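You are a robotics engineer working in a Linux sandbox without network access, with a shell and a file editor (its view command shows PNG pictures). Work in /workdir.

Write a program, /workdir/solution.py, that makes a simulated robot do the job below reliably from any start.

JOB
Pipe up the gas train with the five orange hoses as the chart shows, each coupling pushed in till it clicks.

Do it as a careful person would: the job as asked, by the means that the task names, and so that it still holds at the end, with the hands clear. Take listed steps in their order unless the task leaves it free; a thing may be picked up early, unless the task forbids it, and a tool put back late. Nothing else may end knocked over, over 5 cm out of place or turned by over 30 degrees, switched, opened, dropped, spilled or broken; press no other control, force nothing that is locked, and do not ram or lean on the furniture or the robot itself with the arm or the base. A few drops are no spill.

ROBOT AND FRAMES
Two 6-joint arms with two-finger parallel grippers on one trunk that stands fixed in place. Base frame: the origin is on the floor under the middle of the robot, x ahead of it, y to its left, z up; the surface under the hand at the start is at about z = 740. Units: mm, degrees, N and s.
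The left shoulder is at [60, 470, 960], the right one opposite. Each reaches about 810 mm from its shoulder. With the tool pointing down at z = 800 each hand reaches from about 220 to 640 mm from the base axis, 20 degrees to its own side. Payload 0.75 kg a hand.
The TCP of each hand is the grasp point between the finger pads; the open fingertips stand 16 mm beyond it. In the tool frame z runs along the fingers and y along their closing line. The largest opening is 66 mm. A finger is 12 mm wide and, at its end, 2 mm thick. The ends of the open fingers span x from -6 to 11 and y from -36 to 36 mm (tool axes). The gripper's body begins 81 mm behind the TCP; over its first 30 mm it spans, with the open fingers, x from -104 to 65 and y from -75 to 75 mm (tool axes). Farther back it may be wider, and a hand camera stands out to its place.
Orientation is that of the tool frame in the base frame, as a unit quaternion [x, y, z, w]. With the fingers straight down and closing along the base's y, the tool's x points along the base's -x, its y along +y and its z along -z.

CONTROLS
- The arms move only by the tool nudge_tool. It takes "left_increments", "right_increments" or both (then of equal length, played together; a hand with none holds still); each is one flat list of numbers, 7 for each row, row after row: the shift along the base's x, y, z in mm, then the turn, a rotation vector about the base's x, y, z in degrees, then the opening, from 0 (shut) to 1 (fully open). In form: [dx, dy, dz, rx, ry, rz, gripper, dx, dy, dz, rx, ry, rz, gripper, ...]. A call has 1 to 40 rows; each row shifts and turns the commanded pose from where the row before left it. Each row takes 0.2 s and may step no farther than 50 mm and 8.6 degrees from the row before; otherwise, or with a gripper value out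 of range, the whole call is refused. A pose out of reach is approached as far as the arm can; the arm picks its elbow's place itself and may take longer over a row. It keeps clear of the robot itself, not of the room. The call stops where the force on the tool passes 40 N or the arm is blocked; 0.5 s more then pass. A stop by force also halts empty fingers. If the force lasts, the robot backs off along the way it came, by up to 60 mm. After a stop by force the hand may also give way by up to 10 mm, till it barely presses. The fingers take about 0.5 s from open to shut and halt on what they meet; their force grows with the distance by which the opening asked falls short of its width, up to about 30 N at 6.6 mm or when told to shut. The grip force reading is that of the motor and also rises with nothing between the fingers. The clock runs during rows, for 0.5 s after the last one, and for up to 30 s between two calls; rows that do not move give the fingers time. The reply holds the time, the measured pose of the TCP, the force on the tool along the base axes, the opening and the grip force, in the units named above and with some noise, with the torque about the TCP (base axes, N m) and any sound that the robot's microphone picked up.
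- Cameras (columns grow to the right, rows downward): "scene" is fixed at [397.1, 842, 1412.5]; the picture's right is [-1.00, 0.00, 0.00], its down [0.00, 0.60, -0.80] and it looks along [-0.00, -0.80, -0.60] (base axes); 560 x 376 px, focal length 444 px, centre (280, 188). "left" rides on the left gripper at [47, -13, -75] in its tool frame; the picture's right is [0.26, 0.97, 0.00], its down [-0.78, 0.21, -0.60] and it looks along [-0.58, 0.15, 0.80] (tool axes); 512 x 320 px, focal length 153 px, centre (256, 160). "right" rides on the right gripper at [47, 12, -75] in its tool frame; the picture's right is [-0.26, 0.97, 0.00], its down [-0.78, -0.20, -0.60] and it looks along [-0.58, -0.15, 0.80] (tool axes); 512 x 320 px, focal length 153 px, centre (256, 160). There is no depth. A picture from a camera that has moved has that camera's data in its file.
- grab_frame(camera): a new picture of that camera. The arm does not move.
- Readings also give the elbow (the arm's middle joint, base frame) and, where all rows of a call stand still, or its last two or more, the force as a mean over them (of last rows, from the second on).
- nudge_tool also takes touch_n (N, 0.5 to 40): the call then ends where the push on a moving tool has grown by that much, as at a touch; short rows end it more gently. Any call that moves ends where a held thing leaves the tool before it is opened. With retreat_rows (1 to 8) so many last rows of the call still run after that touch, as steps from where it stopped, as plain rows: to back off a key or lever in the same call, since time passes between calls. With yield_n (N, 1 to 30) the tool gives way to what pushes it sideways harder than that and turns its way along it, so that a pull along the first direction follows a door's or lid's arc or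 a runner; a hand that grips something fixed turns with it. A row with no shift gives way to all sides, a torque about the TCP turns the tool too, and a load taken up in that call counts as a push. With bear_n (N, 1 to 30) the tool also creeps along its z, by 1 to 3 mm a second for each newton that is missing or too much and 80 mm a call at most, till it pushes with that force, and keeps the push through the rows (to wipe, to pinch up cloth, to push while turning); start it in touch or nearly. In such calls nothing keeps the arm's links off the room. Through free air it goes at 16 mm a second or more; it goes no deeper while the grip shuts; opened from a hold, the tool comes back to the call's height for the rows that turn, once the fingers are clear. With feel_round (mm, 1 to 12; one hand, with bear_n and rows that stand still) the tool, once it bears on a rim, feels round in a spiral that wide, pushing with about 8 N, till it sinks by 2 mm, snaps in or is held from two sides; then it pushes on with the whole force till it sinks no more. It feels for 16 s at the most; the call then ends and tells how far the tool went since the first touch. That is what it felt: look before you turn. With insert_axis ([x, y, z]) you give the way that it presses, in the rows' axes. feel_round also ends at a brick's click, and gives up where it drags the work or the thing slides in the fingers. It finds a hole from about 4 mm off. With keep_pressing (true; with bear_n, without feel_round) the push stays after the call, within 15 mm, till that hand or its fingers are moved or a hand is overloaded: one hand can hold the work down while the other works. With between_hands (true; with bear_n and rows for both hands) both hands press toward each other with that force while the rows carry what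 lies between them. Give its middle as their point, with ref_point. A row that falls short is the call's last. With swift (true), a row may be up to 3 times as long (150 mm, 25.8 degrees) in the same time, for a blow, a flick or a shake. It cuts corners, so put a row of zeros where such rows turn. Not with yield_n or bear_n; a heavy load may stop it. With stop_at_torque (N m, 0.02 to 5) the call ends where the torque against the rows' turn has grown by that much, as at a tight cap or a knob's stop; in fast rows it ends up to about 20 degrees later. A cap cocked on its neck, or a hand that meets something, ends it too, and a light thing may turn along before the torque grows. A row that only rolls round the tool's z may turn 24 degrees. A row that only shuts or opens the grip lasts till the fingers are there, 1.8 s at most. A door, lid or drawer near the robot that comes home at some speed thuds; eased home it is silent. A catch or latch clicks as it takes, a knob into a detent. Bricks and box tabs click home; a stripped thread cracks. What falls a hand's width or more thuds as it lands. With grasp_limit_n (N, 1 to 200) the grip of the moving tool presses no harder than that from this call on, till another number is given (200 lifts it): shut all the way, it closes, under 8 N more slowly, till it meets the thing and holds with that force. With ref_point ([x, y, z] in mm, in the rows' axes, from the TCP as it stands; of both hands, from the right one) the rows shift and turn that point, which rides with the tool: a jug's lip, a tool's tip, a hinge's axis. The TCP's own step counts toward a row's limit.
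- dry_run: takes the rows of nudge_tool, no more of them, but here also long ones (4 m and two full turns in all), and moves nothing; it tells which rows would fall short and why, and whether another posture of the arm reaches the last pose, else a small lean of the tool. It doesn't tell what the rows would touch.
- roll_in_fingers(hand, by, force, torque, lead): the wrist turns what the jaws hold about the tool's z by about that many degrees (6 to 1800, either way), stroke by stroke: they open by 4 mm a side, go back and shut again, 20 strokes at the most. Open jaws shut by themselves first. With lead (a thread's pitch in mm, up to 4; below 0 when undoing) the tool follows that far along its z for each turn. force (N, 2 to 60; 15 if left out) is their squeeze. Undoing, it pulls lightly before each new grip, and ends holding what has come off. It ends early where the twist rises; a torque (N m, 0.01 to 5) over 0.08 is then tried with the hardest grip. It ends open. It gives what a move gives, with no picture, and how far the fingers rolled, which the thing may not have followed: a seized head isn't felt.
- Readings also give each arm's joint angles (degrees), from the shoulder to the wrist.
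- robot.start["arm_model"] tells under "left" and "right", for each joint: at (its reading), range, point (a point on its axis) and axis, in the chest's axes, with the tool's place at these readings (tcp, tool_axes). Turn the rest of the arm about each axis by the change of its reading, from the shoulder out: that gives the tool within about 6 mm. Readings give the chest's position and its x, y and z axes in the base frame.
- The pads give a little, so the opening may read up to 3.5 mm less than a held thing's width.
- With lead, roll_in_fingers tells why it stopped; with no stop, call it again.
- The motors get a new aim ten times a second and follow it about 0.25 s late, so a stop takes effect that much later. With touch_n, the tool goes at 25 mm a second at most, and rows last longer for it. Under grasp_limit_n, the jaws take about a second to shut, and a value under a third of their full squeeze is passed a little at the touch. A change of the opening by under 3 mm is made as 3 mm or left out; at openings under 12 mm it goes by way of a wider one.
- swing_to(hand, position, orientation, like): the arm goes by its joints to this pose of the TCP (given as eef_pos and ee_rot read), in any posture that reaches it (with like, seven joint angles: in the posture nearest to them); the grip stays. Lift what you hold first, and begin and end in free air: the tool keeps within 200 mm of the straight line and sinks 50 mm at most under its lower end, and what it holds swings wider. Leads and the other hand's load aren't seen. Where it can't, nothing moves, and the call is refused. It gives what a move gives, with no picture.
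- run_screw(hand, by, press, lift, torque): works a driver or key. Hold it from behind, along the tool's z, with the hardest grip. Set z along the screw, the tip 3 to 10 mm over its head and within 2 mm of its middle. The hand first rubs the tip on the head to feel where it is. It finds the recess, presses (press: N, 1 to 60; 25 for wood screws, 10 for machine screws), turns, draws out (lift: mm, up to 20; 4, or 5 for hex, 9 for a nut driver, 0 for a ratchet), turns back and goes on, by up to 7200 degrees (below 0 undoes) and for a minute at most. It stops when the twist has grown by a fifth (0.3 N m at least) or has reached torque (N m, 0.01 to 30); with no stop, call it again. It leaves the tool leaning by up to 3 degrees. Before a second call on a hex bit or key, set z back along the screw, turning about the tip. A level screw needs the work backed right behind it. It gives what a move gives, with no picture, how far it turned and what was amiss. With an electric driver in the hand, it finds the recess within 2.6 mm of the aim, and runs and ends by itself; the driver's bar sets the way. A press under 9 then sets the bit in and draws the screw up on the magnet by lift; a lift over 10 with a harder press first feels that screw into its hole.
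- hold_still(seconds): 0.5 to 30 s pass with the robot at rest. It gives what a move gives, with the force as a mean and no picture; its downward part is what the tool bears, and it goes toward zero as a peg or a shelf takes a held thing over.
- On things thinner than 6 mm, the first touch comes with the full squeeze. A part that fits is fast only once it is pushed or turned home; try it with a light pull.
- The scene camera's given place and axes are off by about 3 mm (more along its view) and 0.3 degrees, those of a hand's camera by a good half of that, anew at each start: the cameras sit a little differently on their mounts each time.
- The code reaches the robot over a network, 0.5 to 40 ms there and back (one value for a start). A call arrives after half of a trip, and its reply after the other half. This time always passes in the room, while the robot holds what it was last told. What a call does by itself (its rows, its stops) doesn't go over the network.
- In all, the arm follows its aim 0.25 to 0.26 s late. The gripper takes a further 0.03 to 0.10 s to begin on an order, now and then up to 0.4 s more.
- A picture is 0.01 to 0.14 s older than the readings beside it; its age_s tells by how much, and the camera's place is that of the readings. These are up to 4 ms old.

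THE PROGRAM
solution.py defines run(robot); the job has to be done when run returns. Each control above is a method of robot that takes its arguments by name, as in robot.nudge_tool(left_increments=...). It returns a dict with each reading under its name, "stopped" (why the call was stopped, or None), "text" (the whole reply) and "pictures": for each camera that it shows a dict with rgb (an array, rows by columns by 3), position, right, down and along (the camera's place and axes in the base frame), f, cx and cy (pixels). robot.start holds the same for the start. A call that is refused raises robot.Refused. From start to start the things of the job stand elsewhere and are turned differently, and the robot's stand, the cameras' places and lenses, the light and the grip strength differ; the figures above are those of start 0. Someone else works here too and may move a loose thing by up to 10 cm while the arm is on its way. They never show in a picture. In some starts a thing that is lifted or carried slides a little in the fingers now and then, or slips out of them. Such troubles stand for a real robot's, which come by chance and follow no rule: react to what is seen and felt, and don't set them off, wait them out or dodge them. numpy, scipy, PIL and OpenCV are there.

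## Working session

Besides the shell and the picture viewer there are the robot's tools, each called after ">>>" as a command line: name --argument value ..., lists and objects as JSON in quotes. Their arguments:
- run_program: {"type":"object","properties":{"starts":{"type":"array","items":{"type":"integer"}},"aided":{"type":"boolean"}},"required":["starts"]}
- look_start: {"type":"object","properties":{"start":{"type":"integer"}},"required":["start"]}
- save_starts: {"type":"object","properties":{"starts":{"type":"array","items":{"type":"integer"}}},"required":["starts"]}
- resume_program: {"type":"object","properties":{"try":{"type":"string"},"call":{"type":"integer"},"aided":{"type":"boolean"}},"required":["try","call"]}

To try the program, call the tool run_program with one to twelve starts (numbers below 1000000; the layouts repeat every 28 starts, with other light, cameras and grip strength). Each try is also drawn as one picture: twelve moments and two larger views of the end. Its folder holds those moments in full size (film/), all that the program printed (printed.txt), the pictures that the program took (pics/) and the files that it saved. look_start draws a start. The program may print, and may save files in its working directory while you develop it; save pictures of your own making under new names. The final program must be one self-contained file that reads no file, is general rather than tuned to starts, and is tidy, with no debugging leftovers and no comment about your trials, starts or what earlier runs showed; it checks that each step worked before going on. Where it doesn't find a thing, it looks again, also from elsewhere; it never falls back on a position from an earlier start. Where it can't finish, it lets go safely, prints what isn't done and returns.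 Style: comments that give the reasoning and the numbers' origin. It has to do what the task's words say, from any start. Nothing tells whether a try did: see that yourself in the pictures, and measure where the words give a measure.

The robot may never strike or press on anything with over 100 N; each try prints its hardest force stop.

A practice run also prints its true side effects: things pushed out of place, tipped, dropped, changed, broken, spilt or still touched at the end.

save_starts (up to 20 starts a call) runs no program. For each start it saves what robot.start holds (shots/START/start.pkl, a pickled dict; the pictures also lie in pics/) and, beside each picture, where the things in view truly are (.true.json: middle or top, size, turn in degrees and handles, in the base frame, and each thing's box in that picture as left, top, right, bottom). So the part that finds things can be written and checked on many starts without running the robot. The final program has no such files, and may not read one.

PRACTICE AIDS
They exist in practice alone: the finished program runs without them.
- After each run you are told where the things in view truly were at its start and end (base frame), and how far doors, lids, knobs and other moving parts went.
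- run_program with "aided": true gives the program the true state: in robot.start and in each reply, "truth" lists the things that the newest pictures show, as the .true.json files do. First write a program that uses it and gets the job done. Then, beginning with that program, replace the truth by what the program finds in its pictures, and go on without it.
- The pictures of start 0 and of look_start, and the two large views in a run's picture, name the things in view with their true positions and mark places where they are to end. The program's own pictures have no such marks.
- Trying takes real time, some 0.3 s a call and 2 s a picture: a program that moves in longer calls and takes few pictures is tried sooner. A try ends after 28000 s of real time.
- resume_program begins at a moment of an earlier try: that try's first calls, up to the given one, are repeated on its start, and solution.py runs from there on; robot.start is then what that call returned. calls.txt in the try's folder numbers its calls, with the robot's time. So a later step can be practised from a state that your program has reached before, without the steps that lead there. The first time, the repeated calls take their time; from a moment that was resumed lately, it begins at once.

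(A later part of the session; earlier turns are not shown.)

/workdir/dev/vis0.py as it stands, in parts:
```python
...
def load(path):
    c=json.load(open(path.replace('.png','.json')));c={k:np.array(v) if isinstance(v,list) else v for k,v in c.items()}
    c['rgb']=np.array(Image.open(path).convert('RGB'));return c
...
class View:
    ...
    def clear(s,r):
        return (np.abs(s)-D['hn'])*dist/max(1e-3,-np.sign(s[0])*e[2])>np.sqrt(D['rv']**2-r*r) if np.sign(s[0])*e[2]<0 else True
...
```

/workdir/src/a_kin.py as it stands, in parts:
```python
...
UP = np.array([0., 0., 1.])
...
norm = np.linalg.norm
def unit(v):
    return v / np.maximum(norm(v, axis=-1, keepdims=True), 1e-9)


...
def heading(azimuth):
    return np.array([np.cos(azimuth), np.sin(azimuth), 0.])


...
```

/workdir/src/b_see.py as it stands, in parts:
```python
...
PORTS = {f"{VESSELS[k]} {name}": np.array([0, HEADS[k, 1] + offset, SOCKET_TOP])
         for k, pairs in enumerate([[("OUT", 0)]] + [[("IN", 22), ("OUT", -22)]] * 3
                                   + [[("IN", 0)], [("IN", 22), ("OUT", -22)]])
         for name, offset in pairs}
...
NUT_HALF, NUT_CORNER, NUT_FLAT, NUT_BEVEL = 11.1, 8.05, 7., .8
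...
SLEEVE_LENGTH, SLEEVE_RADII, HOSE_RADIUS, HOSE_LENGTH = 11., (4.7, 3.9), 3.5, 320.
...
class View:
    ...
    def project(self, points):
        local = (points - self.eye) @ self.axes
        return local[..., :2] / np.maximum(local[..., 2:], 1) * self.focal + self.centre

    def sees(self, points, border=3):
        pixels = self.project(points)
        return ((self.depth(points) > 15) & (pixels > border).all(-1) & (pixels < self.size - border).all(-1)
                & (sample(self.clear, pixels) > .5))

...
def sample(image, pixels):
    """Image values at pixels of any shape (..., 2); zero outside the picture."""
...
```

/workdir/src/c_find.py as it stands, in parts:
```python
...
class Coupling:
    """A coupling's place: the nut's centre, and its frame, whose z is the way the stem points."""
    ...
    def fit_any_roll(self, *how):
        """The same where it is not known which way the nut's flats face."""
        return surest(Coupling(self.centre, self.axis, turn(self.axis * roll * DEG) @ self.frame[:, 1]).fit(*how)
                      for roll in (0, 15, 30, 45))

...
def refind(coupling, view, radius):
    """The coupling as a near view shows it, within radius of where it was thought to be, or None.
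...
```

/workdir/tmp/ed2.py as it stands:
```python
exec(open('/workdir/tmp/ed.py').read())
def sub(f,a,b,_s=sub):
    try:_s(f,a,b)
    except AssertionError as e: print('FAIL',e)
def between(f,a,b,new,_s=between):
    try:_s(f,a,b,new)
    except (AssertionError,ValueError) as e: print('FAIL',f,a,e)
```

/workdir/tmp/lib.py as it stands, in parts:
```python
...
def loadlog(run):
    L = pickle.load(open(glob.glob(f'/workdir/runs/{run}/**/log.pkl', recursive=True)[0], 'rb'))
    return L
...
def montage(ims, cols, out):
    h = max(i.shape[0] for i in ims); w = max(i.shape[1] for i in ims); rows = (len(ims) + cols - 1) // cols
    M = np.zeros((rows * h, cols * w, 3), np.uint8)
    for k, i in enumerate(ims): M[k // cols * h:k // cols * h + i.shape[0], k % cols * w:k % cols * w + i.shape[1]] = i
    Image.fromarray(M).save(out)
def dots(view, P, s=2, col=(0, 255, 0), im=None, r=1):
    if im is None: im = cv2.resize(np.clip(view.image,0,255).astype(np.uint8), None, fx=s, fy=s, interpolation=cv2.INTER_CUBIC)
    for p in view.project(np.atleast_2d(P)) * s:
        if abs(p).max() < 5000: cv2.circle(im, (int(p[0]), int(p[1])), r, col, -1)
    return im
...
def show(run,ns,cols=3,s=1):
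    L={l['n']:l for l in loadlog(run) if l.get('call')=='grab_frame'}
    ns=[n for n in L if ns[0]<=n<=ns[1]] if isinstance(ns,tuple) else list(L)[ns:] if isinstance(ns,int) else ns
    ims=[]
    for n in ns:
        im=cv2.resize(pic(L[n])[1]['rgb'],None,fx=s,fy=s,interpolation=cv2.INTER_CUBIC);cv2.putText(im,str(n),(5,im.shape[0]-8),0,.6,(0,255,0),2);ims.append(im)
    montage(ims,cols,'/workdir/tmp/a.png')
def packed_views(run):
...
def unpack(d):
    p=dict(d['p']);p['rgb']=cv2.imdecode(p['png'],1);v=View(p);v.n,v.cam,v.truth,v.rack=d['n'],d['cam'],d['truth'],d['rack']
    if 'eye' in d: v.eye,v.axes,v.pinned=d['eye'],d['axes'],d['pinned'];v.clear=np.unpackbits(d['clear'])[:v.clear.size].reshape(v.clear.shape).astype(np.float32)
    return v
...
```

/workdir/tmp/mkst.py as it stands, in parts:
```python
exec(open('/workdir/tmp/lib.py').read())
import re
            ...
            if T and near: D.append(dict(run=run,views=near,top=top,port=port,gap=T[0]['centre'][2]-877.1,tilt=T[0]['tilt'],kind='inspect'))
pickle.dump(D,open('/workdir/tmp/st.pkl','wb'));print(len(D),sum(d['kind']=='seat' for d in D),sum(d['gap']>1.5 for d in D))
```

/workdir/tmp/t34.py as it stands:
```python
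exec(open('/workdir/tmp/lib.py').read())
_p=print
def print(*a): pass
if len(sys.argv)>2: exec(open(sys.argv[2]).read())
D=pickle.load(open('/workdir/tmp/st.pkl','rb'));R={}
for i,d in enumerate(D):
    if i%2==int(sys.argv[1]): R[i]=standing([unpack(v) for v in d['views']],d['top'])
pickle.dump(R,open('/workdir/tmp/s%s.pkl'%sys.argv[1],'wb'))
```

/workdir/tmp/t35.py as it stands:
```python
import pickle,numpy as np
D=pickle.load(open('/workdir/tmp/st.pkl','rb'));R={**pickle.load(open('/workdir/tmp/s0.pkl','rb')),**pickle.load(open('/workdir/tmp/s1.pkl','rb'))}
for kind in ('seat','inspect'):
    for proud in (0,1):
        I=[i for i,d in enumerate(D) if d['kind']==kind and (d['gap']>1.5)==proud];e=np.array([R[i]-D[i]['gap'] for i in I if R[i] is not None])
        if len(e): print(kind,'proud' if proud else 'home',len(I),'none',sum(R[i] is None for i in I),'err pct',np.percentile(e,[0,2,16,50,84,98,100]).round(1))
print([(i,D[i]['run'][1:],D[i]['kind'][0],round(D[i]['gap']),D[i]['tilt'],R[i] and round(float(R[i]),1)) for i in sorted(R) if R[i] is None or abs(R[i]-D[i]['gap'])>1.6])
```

```bash
cd /workdir && cat > tmp/t36.py <<'E'
exec(open('/workdir/tmp/lib.py').read())
D=pickle.load(open('/workdir/tmp/st.pkl','rb'));ims=[]
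for i in map(int,sys.argv[1:]):
    d=D[i];v=unpack(d['views'][0]);p=v.project(d['top']+UP*12);s=6
    x0,y0=int(p[0]-25),int(p[1]-35)
    im=cv2.resize(np.clip(v.image,0,255).astype(np.uint8),None,fx=s,fy=s,interpolation=cv2.INTER_CUBIC)
    side=unit(np.cross(UP,v.eye-d['top']))
    dots(v,[d['top']+side*k*9.3+UP*h for k in (1,-1) for h in (0,22.2)],s,(0,255,0),im,2)
    im=np.ascontiguousarray(im[max(y0,0)*s:(y0+70)*s,x0*s:(x0+50)*s][::-1,::-1]);cv2.putText(im,'%d gap %d t%d'%(i,round(d['gap']),d['tilt']),(5,18),0,.6,(0,255,0),2);ims.append(im)
montage(ims,5,'/workdir/tmp/a.png')
E
python tmp/t36.py 488 498 561 560 646 579 578 504 23 73
```

```text
(no output)
```

View /workdir/tmp/a.png

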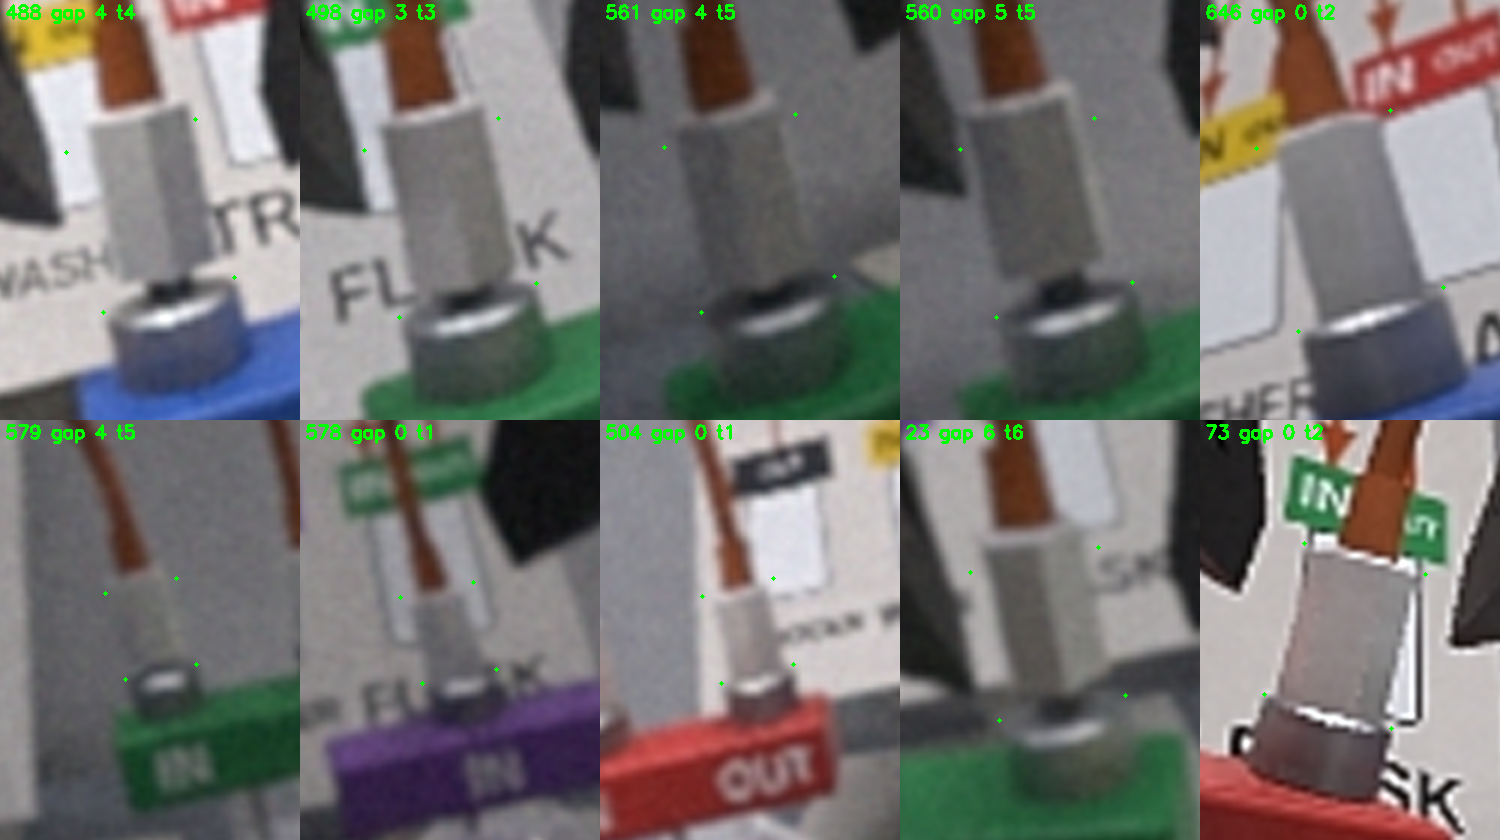

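```bash
cd /workdir && cat > tmp/st2.py <<'E'
def sleeve_height(view, top):
    heights, side = np.arange(6, 44, .25), unit(np.cross(UP, view.eye - top))
    grid = top + heights[:, None, None] * UP + np.arange(-6, 6.1, .5)[:, None] * side
    colour = sample(view.image, view.project(grid))
    warmth = cv2.blur((colour[..., 0] - colour[..., 2]) / (colour[..., 0] + colour[..., 2] + 10), (9, 1))[:, 4:-4]
    below, above = [np.array([warmth[k + a:k + b].mean(0) for k in range(40, 124)]) for a, b in ((-32, 0), (0, 24))]
    k, column = np.unravel_index((above - below - abs(below)).argmax(), above.shape)
    profile = warmth[k + 40 - 20:k + 40 + 20, column]
    low, high = profile[:8].mean(), profile[-8:].mean()
    if high - low < .25 or low > .2: return None
    height = heights[k + 40] + 5 - .125 - .25 * np.clip((profile - low) / (high - low), 0, 1).sum()
    slope = (view.eye[2] - top[2] - height) / norm((view.eye - top)[:2])
    return height + slope * (SLEEVE_RADII[0] if slope > 0 else NUT_FLAT) - 2 * NUT_HALF
def standing(views, top):
    g = [g for g in (sleeve_height(v, top) for v in views) if g is not None]
    return np.mean(g) if g else None
E
time (python tmp/t34.py 0 tmp/st2.py & python tmp/t34.py 1 tmp/st2.py; wait); python tmp/t35.py
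```

```text
seat home 394 none 0 err pct [-0.2  0.1  0.4  0.6  0.8  1.2  1.6]
seat proud 170 none 0 err pct [-2.2 -0.2  0.4  0.7  1.2  1.6  1.7]
inspect home 119 none 0 err pct [0.3 0.6 0.9 1.2 1.4 1.8 1.9]
inspect proud 1 none 0 err pct [1.1 1.1 1.1 1.1 1.1 1.1 1.1]
[(46, '22_start4', 's', 6, 5, 7.5), (62, '22_start5', 's', 0, 2, 1.5), (120, '23_start13', 's', 3, 3, 4.6), (152, '23_start3', 's', 7, 23, 4.7), (280, '24_start19', 's', 3, 3, 4.6), (410, '25_start1', 'i', 0, 2, 1.6), (476, '25_start17', 'i', 0, 1, 1.6), (498, '25_start21', 's', 3, 3, 4.6), (508, '25_start21', 'i', 0, 2, 1.8), (509, '25_start21', 'i', 0, 2, 1.8), (580, '25_start27', 'i', 0, 2, 1.6), (597, '25_start4', 'i', 0, 2, 1.6), (631, '25_start5', 'i', 0, 1, 1.6), (660, '25_start54', 'i', 0, 2, 1.8)]
real	0m9.381s
user	0m18.190s
sys	0m0.324s
```

```bash
cd /workdir && cat > tmp/t37.py <<'E'
import re,glob
from collections import Counter
C=Counter();F=[]
for f in sorted(glob.glob('/workdir/runs/02[2-9]_start*/out.txt')):
    T=[l for l in open(f).read().splitlines() if 'true held' not in l]
    for i,l in enumerate(T):
        if '   behind' in l:
            P=[]
            for x in T[i+1:]:
                if ' push ' not in x and 'STOP' not in x: break
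                P.append(x)
            gap=float(l.split()[2]);snap=any('snap' in x for x in P)
            last=P[-1].split() if P else None
            tr=[x for x in T[i:] if 'true seat' in x][:1];z=tr and re.search(r'\[(\S+), (\S+), (\S+)\]',tr[0])[3]
            if gap<2 or not snap: print(f.split('/')[3],l[:32],'snap',snap,'->',z,re.sub(r'\s+',' ',P[-1])[:70] if P else '')
            elif snap: F.append((int(last[2]),int(last[3])))
print(sorted(Counter(F).items()))
E
python tmp/t37.py; python - <<'E'
import pickle
from collections import Counter
D=pickle.load(open('/workdir/tmp/st.pkl','rb'));print(sorted(Counter((round(d['gap']),d['tilt']) for d in D if d['gap']>.5 and d['kind']=='seat').items()))
E
```

```text
022_start3 [351]    behind 4.12230161320769 snap False -> 882.0 [360] push 29 0 [ 0.1 0.1 -2.3] [ 2.9 1.7 37.6] 
023_start11 [558]    behind 5.18182408856478 snap False -> 882.0 
023_start3 [116]    behind 7.13450571286898 snap False -> 884.0 [127] push 17 10 [-2.4 5.1 -5.5] [-14.1 -9.7 34.4] 
023_start3 [189]    behind 1.95855044625204 snap True -> 877.0 [191] push 11 0 [-0.1 0.2 -3.1] [ 1.6 0.9 20.2] heard: snap
023_start3 [440]    behind 5.59005739698750 snap False -> 882.0 [448] push 23 0 [-1.6 0. -4.3] [ 3.5 0.5 38.5] 
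023_start6 [547]    behind 0.91246448169897 snap True -> 878.0 [548] push 9 0 [-0.2 -0.2 -0.6] [ 3.1 0.3 14.7] heard: snap
023_start8 [421]    behind 1.86651742534741 snap True -> 877.0 [423] push 11 0 [ 0.3 0.3 -2.2] [-2.6 -1.3 17.2] heard: snap
024_start15 [110]    behind 4.43545723571344 snap False -> 881.0 [117] push 21 0 [ 0.7 1.1 -6. ] [ 5.2 -2.8 38.3] 
024_start16 [403]    behind 1.78527311431741 snap True -> 877.0 [404] push 9 0 [-0.6 -0.5 -2. ] [-0. -0.3 16.6] heard: snap
024_start19 [134]    behind 3.43732997444249 snap False -> 880.0 [142] push 23 0 [-1.1 0.7 -3.7] [ 3.3 0.2 38. ] 
024_start21 [453]    behind 0.45430783785309 snap True -> 877.0 [460] push 21 0 [ 0.3 0.6 -5.5] [ 2.8 2.5 32.6] heard: snap
024_start23 [429]    behind 1.55167989674430 snap True -> 877.0 [431] push 11 0 [ 0.2 -0.7 -2.5] [ 2.3 1.1 17.9] heard: snap
024_start25 [69]    behind 0.996071774664869 snap True -> 878.0 [70] push 9 0 [-0.4 0.9 -0.7] [ 2.6 0.7 15.1] heard: snap
025_start1 [459]    behind 1.20415162909932 snap True -> 877.0 [461] push 11 0 [ 0. 0.6 -1.8] [ 1.5 2. 18.5] heard: snap
025_start21 [206]    behind 0.16533404824315 snap False -> 881.0 
025_start21 [564]    behind 0.03469565201794 snap True -> 877.0 [566] push 11 0 [-1.8 -0.3 -3.4] [ 2. 0.8 15.9] heard: snap
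025_start27 [243]    behind 5.04293712980131 snap False -> 881.0 [253] push 21 4 [ 0. 0.2 -5. ] [-3.6 -3.5 37.7] 
025_start54 [600]    behind 0.11421864683848 snap False -> 877.0 [609] push 23 0 [-2.1 0.5 -1.9] [ 0.6 0. -1.4] 
[((9, 0), 2), ((11, 0), 14), ((13, 0), 10), ((14, 0), 5), ((15, 0), 10), ((16, 0), 2), ((17, 0), 6), ((17, 4), 3), ((17, 6), 6), ((17, 8), 1), ((18, 4), 1), ((18, 8), 1), ((19, 0), 5), ((19, 2), 2), ((19, 4), 9), ((19, 6), 29), ((19, 8), 7), ((19, 10), 2), ((21, 0), 9), ((21, 4), 5), ((21, 6), 9), ((21, 8), 4), ((23, 0), 2), ((23, 4), 1)]
[((1, 1), 2), ((1, 2), 8), ((1, 3), 1), ((2, 2), 9), ((3, 2), 16), ((3, 3), 16), ((3, 4), 2), ((4, 2), 1), ((4, 3), 2), ((4, 4), 42), ((4, 5), 15), ((4, 6), 1), ((5, 3), 1), ((5, 4), 7), ((5, 5), 16), ((5, 6), 8), ((6, 5), 6), ((6, 6), 13), ((6, 7), 3), ((7, 5), 2), ((7, 6), 6), ((7, 7), 1), ((7, 23), 2), ((8, 19), 1)]
```

```bash
cd /workdir && cat > tmp/e1.py <<'E'
exec(open('/workdir/tmp/ed2.py').read())
between('src/c_find.py','def standing(views, top):','def refind(','''def sleeve_foot(view, top):
    """The height over a socket at which a grey nut gives way to an orange sleeve, or None. Of all
    a coupling's edges this one is the surest, whatever is behind it and however it leans."""
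    heights, toward = np.arange(6, 44, .25), view.eye - top
    grid = top + heights[:, None, None] * UP + np.arange(-6, 6.1, .5)[:, None] * unit(np.cross(UP, toward))
    red, _, blue = np.moveaxis(sample(view.image, view.project(grid)), -1, 0)
    warmth = cv2.blur((red - blue) / (red + blue + 10), (9, 1))[:, 4:-4]
    below, above = [np.array([warmth[k + a:k + b].mean(0) for k in range(40, 124)]) for a, b in ((-32, 0), (0, 24))]
    k, column = np.unravel_index((above - below - abs(below)).argmax(), above.shape)
    profile = warmth[k + 20:k + 60, column]
    low, high = profile[:8].mean(), profile[-8:].mean()
    if high - low < .25 or low > .2:
        return None
    height = heights[k + 60] - .25 * np.clip((profile - low) / (high - low), 0, 1).sum()
    slope = (toward[2] - height) / norm(toward[:2])  # what shows is the near rim of sleeve or nut
    blur = norm(toward) / view.focal  # the bright nut spreads by about a pixel
    return height + slope * (SLEEVE_RADII[0] if slope > 0 else NUT_FLAT) - blur


def standing(views, top):
    """How high a nut stands over the socket at top, to about 0.5 mm, or None if the views show none there."""
    feet = [foot for foot in (sleeve_foot(view, top) for view in views) if foot is not None]
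    if not feet:
        return None
    gap = np.mean(feet) - 2 * NUT_HALF
    c = Coupling(top + UP * (NUT_HALF + gap), -UP, heading(0)).fit_any_roll(views, (1, 1, .7), 3)
    print("   standing %.2f gap %.1f" % (c.score, gap)) #D
    SC.append(c.score) #X
    return gap if c.score > .25 and gap > -2.5 else None


''')
E
python tmp/e1.py; cat > tmp/t34.py <<'E'
exec(open('/workdir/tmp/lib.py').read())
_p=print;SC=[]
def print(*a): pass
D=pickle.load(open('/workdir/tmp/st.pkl','rb'));R={};E=[];n=0;T=[]
for i,d in enumerate(D):
    if i%2==int(sys.argv[1]):
        vs=[unpack(v) for v in d['views']];SC.clear();R[i]=standing(vs,d['top']);T+=SC;o,A=vs[0].rack
        if d['kind']=='seat':
            for port in PORTS:
                top=o+A@PORTS[port]
                if vs[0].sees(top+np.outer([0,15,35],UP)).all() and norm(top-vs[0].eye)<200 and not any(norm(np.array(t['centre'])-top)<35 for t in d['views'][0]['truth'] if t['name']=='hose coupling'):
                    SC.clear();g=standing(vs,top);n+=1
                    if SC: E.append((i,port,round(float(SC[0]),2),g and round(float(g),1)))
pickle.dump(R,open('/workdir/tmp/s%s.pkl'%sys.argv[1],'wb'));_p('true scores',np.percentile(T,[0,1,5,50]),'empty',n,len(E),[e for e in E if e[3] is not None])
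E
time (python tmp/t34.py 0 & python tmp/t34.py 1; wait); python tmp/t35.py
```

```text
true scores [0.35 0.39 0.41 0.56] empty 107 11 [(83, 'WASHER IN', 0.3, 13.0), (161, 'DRYER OUT', 0.36, 10.1), (203, 'TRAP IN', 0.26, 8.4), (399, 'FLASK IN', 0.37, 14.1), (533, 'DRYER OUT', 0.37, 12.0), (537, 'WASHER OUT', 0.31, 9.1), (611, 'WASHER OUT', 0.35, 10.9)]
true scores [0.34 0.37 0.41 0.57] empty 108 12 [(8, 'DRYER IN', 0.29, 6.3), (14, 'DRYER OUT', 0.3, 10.9), (82, 'DRYER IN', 0.37, 12.9), (208, 'TRAP IN', 0.33, 9.6), (282, 'BUBBLER IN', 0.31, 11.7), (284, 'BUBBLER IN', 0.38, 9.3), (328, 'TRAP OUT', 0.34, 15.8), (354, 'WASHER OUT', 0.34, 5.3), (644, 'WASHER OUT', 0.27, 3.8)]
seat home 394 none 0 err pct [-1.  -0.6 -0.4 -0.2  0.1  0.4  0.8]
seat proud 170 none 0 err pct [-3.  -1.  -0.4  0.   0.5  0.9  0.9]
inspect home 119 none 0 err pct [-1.6 -1.2 -0.8 -0.5 -0.1  0.1  0.2]
inspect proud 1 none 0 err pct [-0.5 -0.5 -0.5 -0.5 -0.5 -0.5 -0.5]
[(152, '23_start3', 's', 7, 23, 3.9), (153, '23_start3', 's', 7, 23, 5.2)]
real	0m20.245s
user	0m39.736s
sys	0m0.427s
```

```bash
cd /workdir && cat > tmp/e1.py <<'E'
exec(open('/workdir/tmp/ed2.py').read())
sub('src/c_find.py','''    blur = norm(toward) / view.focal  # the bright nut spreads by about a pixel''','''    blur = .8 * norm(toward) / view.focal  # the bright nut spreads by nearly a pixel''')
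sub('src/c_find.py','''    if high - low < .25 or low > .2:
''','''    orange = sample(view.orange, view.project(grid[k + 48:k + 68, column + 2:column + 7])).mean()
    if high - low < .25 or low > .2 or orange < .4:  # else it is a label on the chart
''')
sub('src/c_find.py','c.score > .25 and gap','c.score > .3 and gap')
E
python tmp/e1.py;  (python tmp/t34.py 0 & python tmp/t34.py 1; wait); python tmp/t35.py; sed -i '/#X$/d' src/c_find.py
```

```text
true scores [0.32 0.37 0.41 0.57] empty 108 0 []
true scores [0.35 0.38 0.41 0.56] empty 107 1 []
seat home 394 none 1 err pct [-0.8 -0.4 -0.2 -0.   0.3  0.6  1. ]
seat proud 170 none 1 err pct [-2.8 -0.8 -0.2  0.2  0.6  1.   1.1]
inspect home 119 none 0 err pct [-1.1 -0.8 -0.4 -0.1  0.2  0.5  0.6]
inspect proud 1 none 0 err pct [-0.1 -0.1 -0.1 -0.1 -0.1 -0.1 -0.1]
[(35, '22_start3', 's', 5, 6, None), (152, '23_start3', 's', 7, 23, 4.1), (179, '23_start6', 's', 0, 0, None)]
```

```bash
cd /workdir && for a in "025_start10 100 112" "025_start8 322 333" "025_start8 483 494" "025_start13 228 262"; do set -- $a; echo == $a; awk -v a=$2 -v b=$3 '{n=substr($1,2)+0} n>=a && n<=b' runs/$1/out.txt | grep -v found | cut -c1-190; done
```

```text
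== 025_start10 100 112
[101]    refind 0.64 [0.0, 0.55] [-1.7 -2.8 -2.9] [-0.4 -0.  -0.9] [-0.3 -0.2 -0.9]
[101]       true pick [358.0, 72.0, 763.0] seen-true [ 9.1  3.7 -3.1] tilt true 20 seen 21
[106]    refind 0.56 [0.38, 0.33] [ 1.9 -2.2  0.2] [-0.4  0.1 -0.9] [-0.4 -0.  -0.9]
[106]       true pick [356.0, 69.0, 763.0] seen-true [11.1  6.7 -3.1] tilt true 21 seen 21
[107]    closed 10.1 [ 8.5 -0.   7.8] slant 60.2
[109]       true held [351.0, 73.0, 803.0] seen-true [12.3  0.3 -6.8] tilt true 22 seen 20
[109]    held False 0.40 [0.32, 0.37, 0.25, 0.23, 0.26, 0.24, 0.29] [14.3 -0.9  8.2] slant 59.3 side -2.1
[109]    seat az 21 [ 57.1  45.8  65.9 -66.7  33.2  85.5] from [ 67.2  46.4  76.3 -47.5  29.8  82.8]
[111] Looking again: the nut is not between the fingers
== 025_start8 322 333
[324]    refind 0.76 [0.99, 0.92, 0.96] [ 2.9 -1.4 -1.4] [-0.1 -1.  -0.2] [-0.  -1.  -0.2]
[324]       true pick [439.0, -101.0, 747.0] seen-true [12.9 -1.3  3.3] tilt true 90 seen 78
[326]    refind 0.74 [0.87, 0.8, 0.86] [ 0.4  1.1 -3.4] [-0.1 -1.  -0.2] [-0.1 -1.  -0.2]
[326]       true pick [439.0, -101.0, 747.0] seen-true [13.3 -0.3  0. ] tilt true 90 seen 90
[329]    refind 0.77 [0.97, 0.91] [ 0.4 -0.5 -0. ] [-0.1 -1.  -0. ] [-0.1 -1.  -0. ]
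[329]       true pick [439.0, -101.0, 747.0] seen-true [13.6 -0.8  0. ] tilt true 90 seen 90
[332]    closed 0.0 [ 5.9  7.4 39.7] slant 74.7
[332] Looking again: the nut is not between the fingers
== 025_start8 483 494
[485]    refind 0.77 [1.23, 1.17] [ 0.2  0.9 -1.1] [ 0.1  1.  -0. ] [ 0.2  1.  -0.1]
[485]       true pick [483.0, 260.0, 747.0] seen-true [11.7 -0.2  0. ] tilt true 90 seen 90
[487]    refind 0.77 [1.23, 1.17] [-0.1 -0.3 -0.1] [0.1 1.  0. ] [ 0.1  1.  -0. ]
[487]       true pick [483.0, 260.0, 747.0] seen-true [11.6 -0.4  0. ] tilt true 90 seen 90
[490]    refind 0.77 [1.25, 1.18] [ 0.4  0.2 -0.4] [0.1 1.  0. ] [0.1 1.  0. ]
[490]       true pick [483.0, 260.0, 747.0] seen-true [12.  -0.3  0. ] tilt true 90 seen 90
[493]    closed 9.2 [ 4.9 -1.6 24.8] slant 60.2
[493] Looking again: the nut is not between the fingers
== 025_start13 228 262
[232] MOVE NITROGEN OUT  left cost 3.0 [442.7  67.2 754. ] [-0.1 -1.  -0. ] 138 [-37.2  45.9  81.8 -36.4  42.9 -95.9]
[234]    refind 0.76 [1.16, 1.1, 1.15] [ 3.4 -2.  -0.3] [-0.1 -1.  -0. ] [-0.1 -1.  -0. ]
[234]       true pick [447.0, 68.0, 747.0] seen-true [-1.  -2.8  6.7] tilt true 90 seen 88
[236]    refind 0.77 [1.12, 1.06, 1.23] [-1.1 -2.5 -7. ] [-0.1 -1.   0. ] [-0.1 -1.  -0. ]
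[236]       true pick [447.0, 68.0, 747.0] seen-true [-2.1 -5.4  0. ] tilt true 90 seen 90
[239]    refind 0.77 [1.24, 1.18] [ 0.5  0.2 -0.5] [-0.1 -1.  -0. ] [-0.1 -1.   0. ]
[239]       true pick [447.0, 68.0, 747.0] seen-true [-1.6 -5.2  0. ] tilt true 90 seen 90
[240] STOP left stopped in row 2 (left hand): the force on the tool passed its limit at 40 N (the readings are from after the stop); the commanded pose is now the measured one ['stops so far
[241] Looking again: the hand was stopped while reaching
[252] MOVE DRYER OUT  left cost 5.6 [503.4 423.2 747. ] [ 0.2  1.  -0.1] -138 [-7.4 36.7 96.8  2.4 46.5 91.7]
[255]    refind 0.76 [1.03, 0.97] [ 0.8 -1.   0.8] [ 0.1  1.  -0. ] [ 0.2  1.  -0.1]
[255]       true pick [502.0, 427.0, 747.0] seen-true [ 2.3 -4.7  0. ] tilt true 90 seen 90
[257]    refind 0.75 [1.05, 0.99] [0.3 0.5 1. ] [ 0.1  1.  -0. ] [ 0.1  1.  -0. ]
[257]       true pick [502.0, 427.0, 747.0] seen-true [ 2.5 -4.3  0. ] tilt true 90 seen 90
[259] STOP left None ['stops so far: 1, the hardest at 40 N'] [-13.4  -6.7 -22.1]
[260] Looking again: the hand was stopped while reaching
```

```bash
cd /workdir && cat > tmp/t38.py <<'E'
exec(open('/workdir/tmp/lib.py').read())
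run,a,b=sys.argv[1],int(sys.argv[2]),int(sys.argv[3])
for l in loadlog(run):
    if 'call' in l and a<=l['n']<=b and l['call']!='grab_frame':
        r=l['r'];B=l['before'];s=B['side'];rows=np.array(l['kw'].get(s+'_increments',[0]*7)).reshape(-1,7)
        extra=[t for t in r['text'].splitlines() if not any(k in t for k in ('left_','right_','time','chest','stops so far'))]
        print(l['n'],l['call'][:5],s[0],len(rows),'d',rows[:,:3].sum(0).round(0),'pos',r[s+'_eef_pos'],'F',r.get(s+'_mean force',r[s+'_ft_force']),'w',r[s+'_grip_width'],'q',np.delete(r[s+'_joint angles'],2).round(0),' '.join(extra)[:150])
E
python tmp/t38.py 025_start8 322 333;python tmp/t38.py 025_start8 484 494; python tmp/t38.py 025_start13 233 242;  python tmp/t38.py 025_start13 254 260
```

```text
322 nudge l 9 d [-63. 191.  24.] pos [299.8, 402.9, 1066.0] F [3.0, -1.2, 1.5] w 65.8 q [ 10. -31. 119.   7.  77. -17.] left joints allow a turn about the tool's z of: [150.0, -190.0]
323 nudge r 16 d [ 145.  310. -248.] pos [440.1, -97.9, 809.5] F [-5.89, -6.26, 0.59] w 28.8 q [ 46.  52.  56.  -5.  80. -41.] right joints allow a turn about the tool's z of: [210.0, -130.0]
325 nudge r 3 d [  8.  -7. -33.] pos [444.2, -102.9, 777.3] F [-6.0, -4.6, 1.3] w 28.8 q [ 45.  56.  55.  -5.  78. -38.] right joints allow a turn about the tool's z of: [210.0, -130.0]
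327 nudge r 4 d [-1.  7. -3.] pos [446.3, -98.3, 774.3] F [-7.5, -9.6, 1.6] w 28.8 q [ 48.  66.  38. -11.  93. -35.] right joints allow a turn about the tool's z of: [210.0, -140.0]
328 nudge r 2 d [ 5. -0.  7.] pos [448.5, -95.4, 780.8] F [1.3, 1.8, 0.7] w 28.8 q [ 48.  66.  34. -11.  95. -35.] right joints allow a turn about the tool's z of: [210.0, -140.0]
330 nudge r 3 d [ 5.  4. 21.] pos [450.0, -96.2, 787.2] F [0.9, -0.3, -3.2] w 28.8 q [ 48.  66.  34. -11.  96. -34.] right joints allow a turn about the tool's z of: [210.0, -140.0]
331 nudge r 2 d [ -4.   2. -16.] pos [452.1, -93.5, 787.5] F [-6.6, -6.9, 1.9] w 28.8 q [ 48.  66.  34. -11.  95. -34.] right joints allow a turn about the tool's z of: [210.0, -140.0]
332 nudge r 4 d [0. 0. 0.] pos [452.1, -93.5, 787.3] F [-3.44, -3.95, 1.44] w 0.0 q [ 48.  66.  34. -11.  95. -34.] right joints allow a turn about the tool's z of: [210.0, -140.0]
333 nudge r 4 d [0. 0. 0.] pos [452.2, -92.8, 786.8] F [1.56, 1.8, -0.14] w 28.9 q [ 48.  66.  34. -11.  95. -34.] right joints allow a turn about the tool's z of: [210.0, -140.0]
484 nudge l 15 d [ 181. -165. -260.] pos [472.8, 240.5, 803.1] F [-3.83, 3.64, 1.25] w 28.9 q [ 40.  41.  82. -29.  68. -39.] left joints allow a turn about the tool's z of: [130.0, -210.0]
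486 nudge l 3 d [  9.  18. -31.] pos [482.2, 255.5, 771.0] F [-4.8, 4.1, 1.8] w 28.9 q [ 39.  48.  79. -33.  70. -35.] left joints allow a turn about the tool's z of: [140.0, -210.0]
488 nudge l 2 d [  2.   3. -10.] pos [483.1, 254.5, 769.9] F [-20.3, 8.9, 16.5] w 28.9 q [ 40.  48.  79. -33.  70. -34.] left joints allow a turn about the tool's z of: [140.0, -210.0]
489 nudge l 2 d [-5.  3. -8.] pos [483.4, 254.3, 769.4] F [-14.3, 5.2, 20.4] w 28.9 q [ 39.  48.  79. -33.  69. -34.] left joints allow a turn about the tool's z of: [140.0, -210.0]
491 nudge l 2 d [ 5. -3.  3.] pos [483.0, 253.5, 769.1] F [-25.1, 11.1, 19.2] w 28.9 q [ 39.  48.  79. -33.  70. -34.] left joints allow a turn about the tool's z of: [140.0, -210.0]
492 nudge l 2 d [-0.  1. -2.] pos [483.1, 253.2, 769.0] F [-26.8, 13.5, 23.0] w 28.9 q [ 40.  48.  79. -33.  70. -34.] left joints allow a turn about the tool's z of: [140.0, -210.0]
493 nudge l 4 d [0. 0. 0.] pos [482.8, 253.0, 769.4] F [-23.97, 10.68, 23.6] w 9.2 q [ 40.  48.  79. -33.  70. -34.] left joints allow a turn about the tool's z of: [140.0, -210.0]
494 nudge l 4 d [0. 0. 0.] pos [482.9, 252.9, 769.3] F [-24.14, 11.0, 22.78] w 29.1 q [ 40.  48.  79. -33.  70. -34.] left joints allow a turn about the tool's z of: [140.0, -210.0]
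233 nudge l 16 d [  76. -111. -241.] pos [446.2, 100.7, 801.5] F [-5.24, 3.45, 1.69] w 28.7 q [35. 40. 84. 32. 47. 99.] left joints allow a turn about the tool's z of: [270.0, -70.0]
235 nudge l 3 d [ -2. -20. -30.] pos [447.1, 83.7, 770.8] F [-2.8, 2.3, 2.1] w 28.7 q [37. 46. 80. 33. 46. 96.] left joints allow a turn about the tool's z of: [270.0, -80.0]
237 nudge l 2 d [ -4.  -8. -18.] pos [445.9, 79.6, 761.1] F [-17.7, 14.6, 16.5] w 28.7 q [37. 47. 80. 36. 45. 95.] left joints allow a turn about the tool's z of: [270.0, -80.0]
238 nudge l 2 d [-1. -1. -5.] pos [446.3, 79.0, 761.6] F [-22.9, 19.8, 23.5] w 28.7 q [37. 47. 80. 36. 45. 95.] left joints allow a turn about the tool's z of: [260.0, -80.0]
240 nudge l 2 d [ 0.  0. -0.] pos [445.5, 78.9, 762.1] F [-5.6, 3.0, 5.2] w 28.7 q [37. 47. 80. 37. 45. 95.] left joints allow a turn about the tool's z of: [270.0, -80.0] stopped in row 2 (left hand): the force on the tool passed its limit at 40 N (the readi
241 swing l 1 d [0 0 0] pos [445.4, 78.9, 762.2] F [-3.0, 2.7, 2.9] w 28.7 q [37. 47. 80. 37. 45. 95.] 
242 nudge l 4 d [0. 0. 0.] pos [445.3, 78.9, 762.3] F [-2.67, 1.59, 2.99] w 28.7 q [37. 47. 80. 37. 45. 95.] left joints allow a turn about the tool's z of: [270.0, -80.0]
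254 nudge l 14 d [ 196.   13. -267.] pos [499.2, 422.0, 797.1] F [-5.79, 0.83, 1.11] w 28.7 q [  8.  32.  96.  -5.  53. -89.] left joints allow a turn about the tool's z of: [80.0, -260.0]
256 nudge l 3 d [  3.  -4. -30.] pos [504.9, 422.6, 770.5] F [-5.0, 2.4, 4.1] w 28.7 q [ 10.  36.  96. -13.  49. -78.] left joints allow a turn about the tool's z of: [90.0, -250.0]
258 nudge l 2 d [ -6.   1. -16.] pos [509.1, 424.9, 768.6] F [-10.5, 5.3, 19.6] w 28.7 q [ 10.  36.  96. -14.  48. -78.] left joints allow a turn about the tool's z of: [90.0, -250.0]
259 nudge l 2 d [-3. -0. -5.] pos [509.4, 425.2, 768.6] F [-15.3, 7.1, 25.5] w 28.7 q [ 10.  36.  96. -14.  48. -78.] left joints allow a turn about the tool's z of: [90.0, -250.0]
260 swing l 1 d [0 0 0] pos [509.1, 425.2, 768.7] F [-2.5, 0.4, 1.9] w 28.7 q [ 10.  36.  96. -14.  48. -78.] 
```

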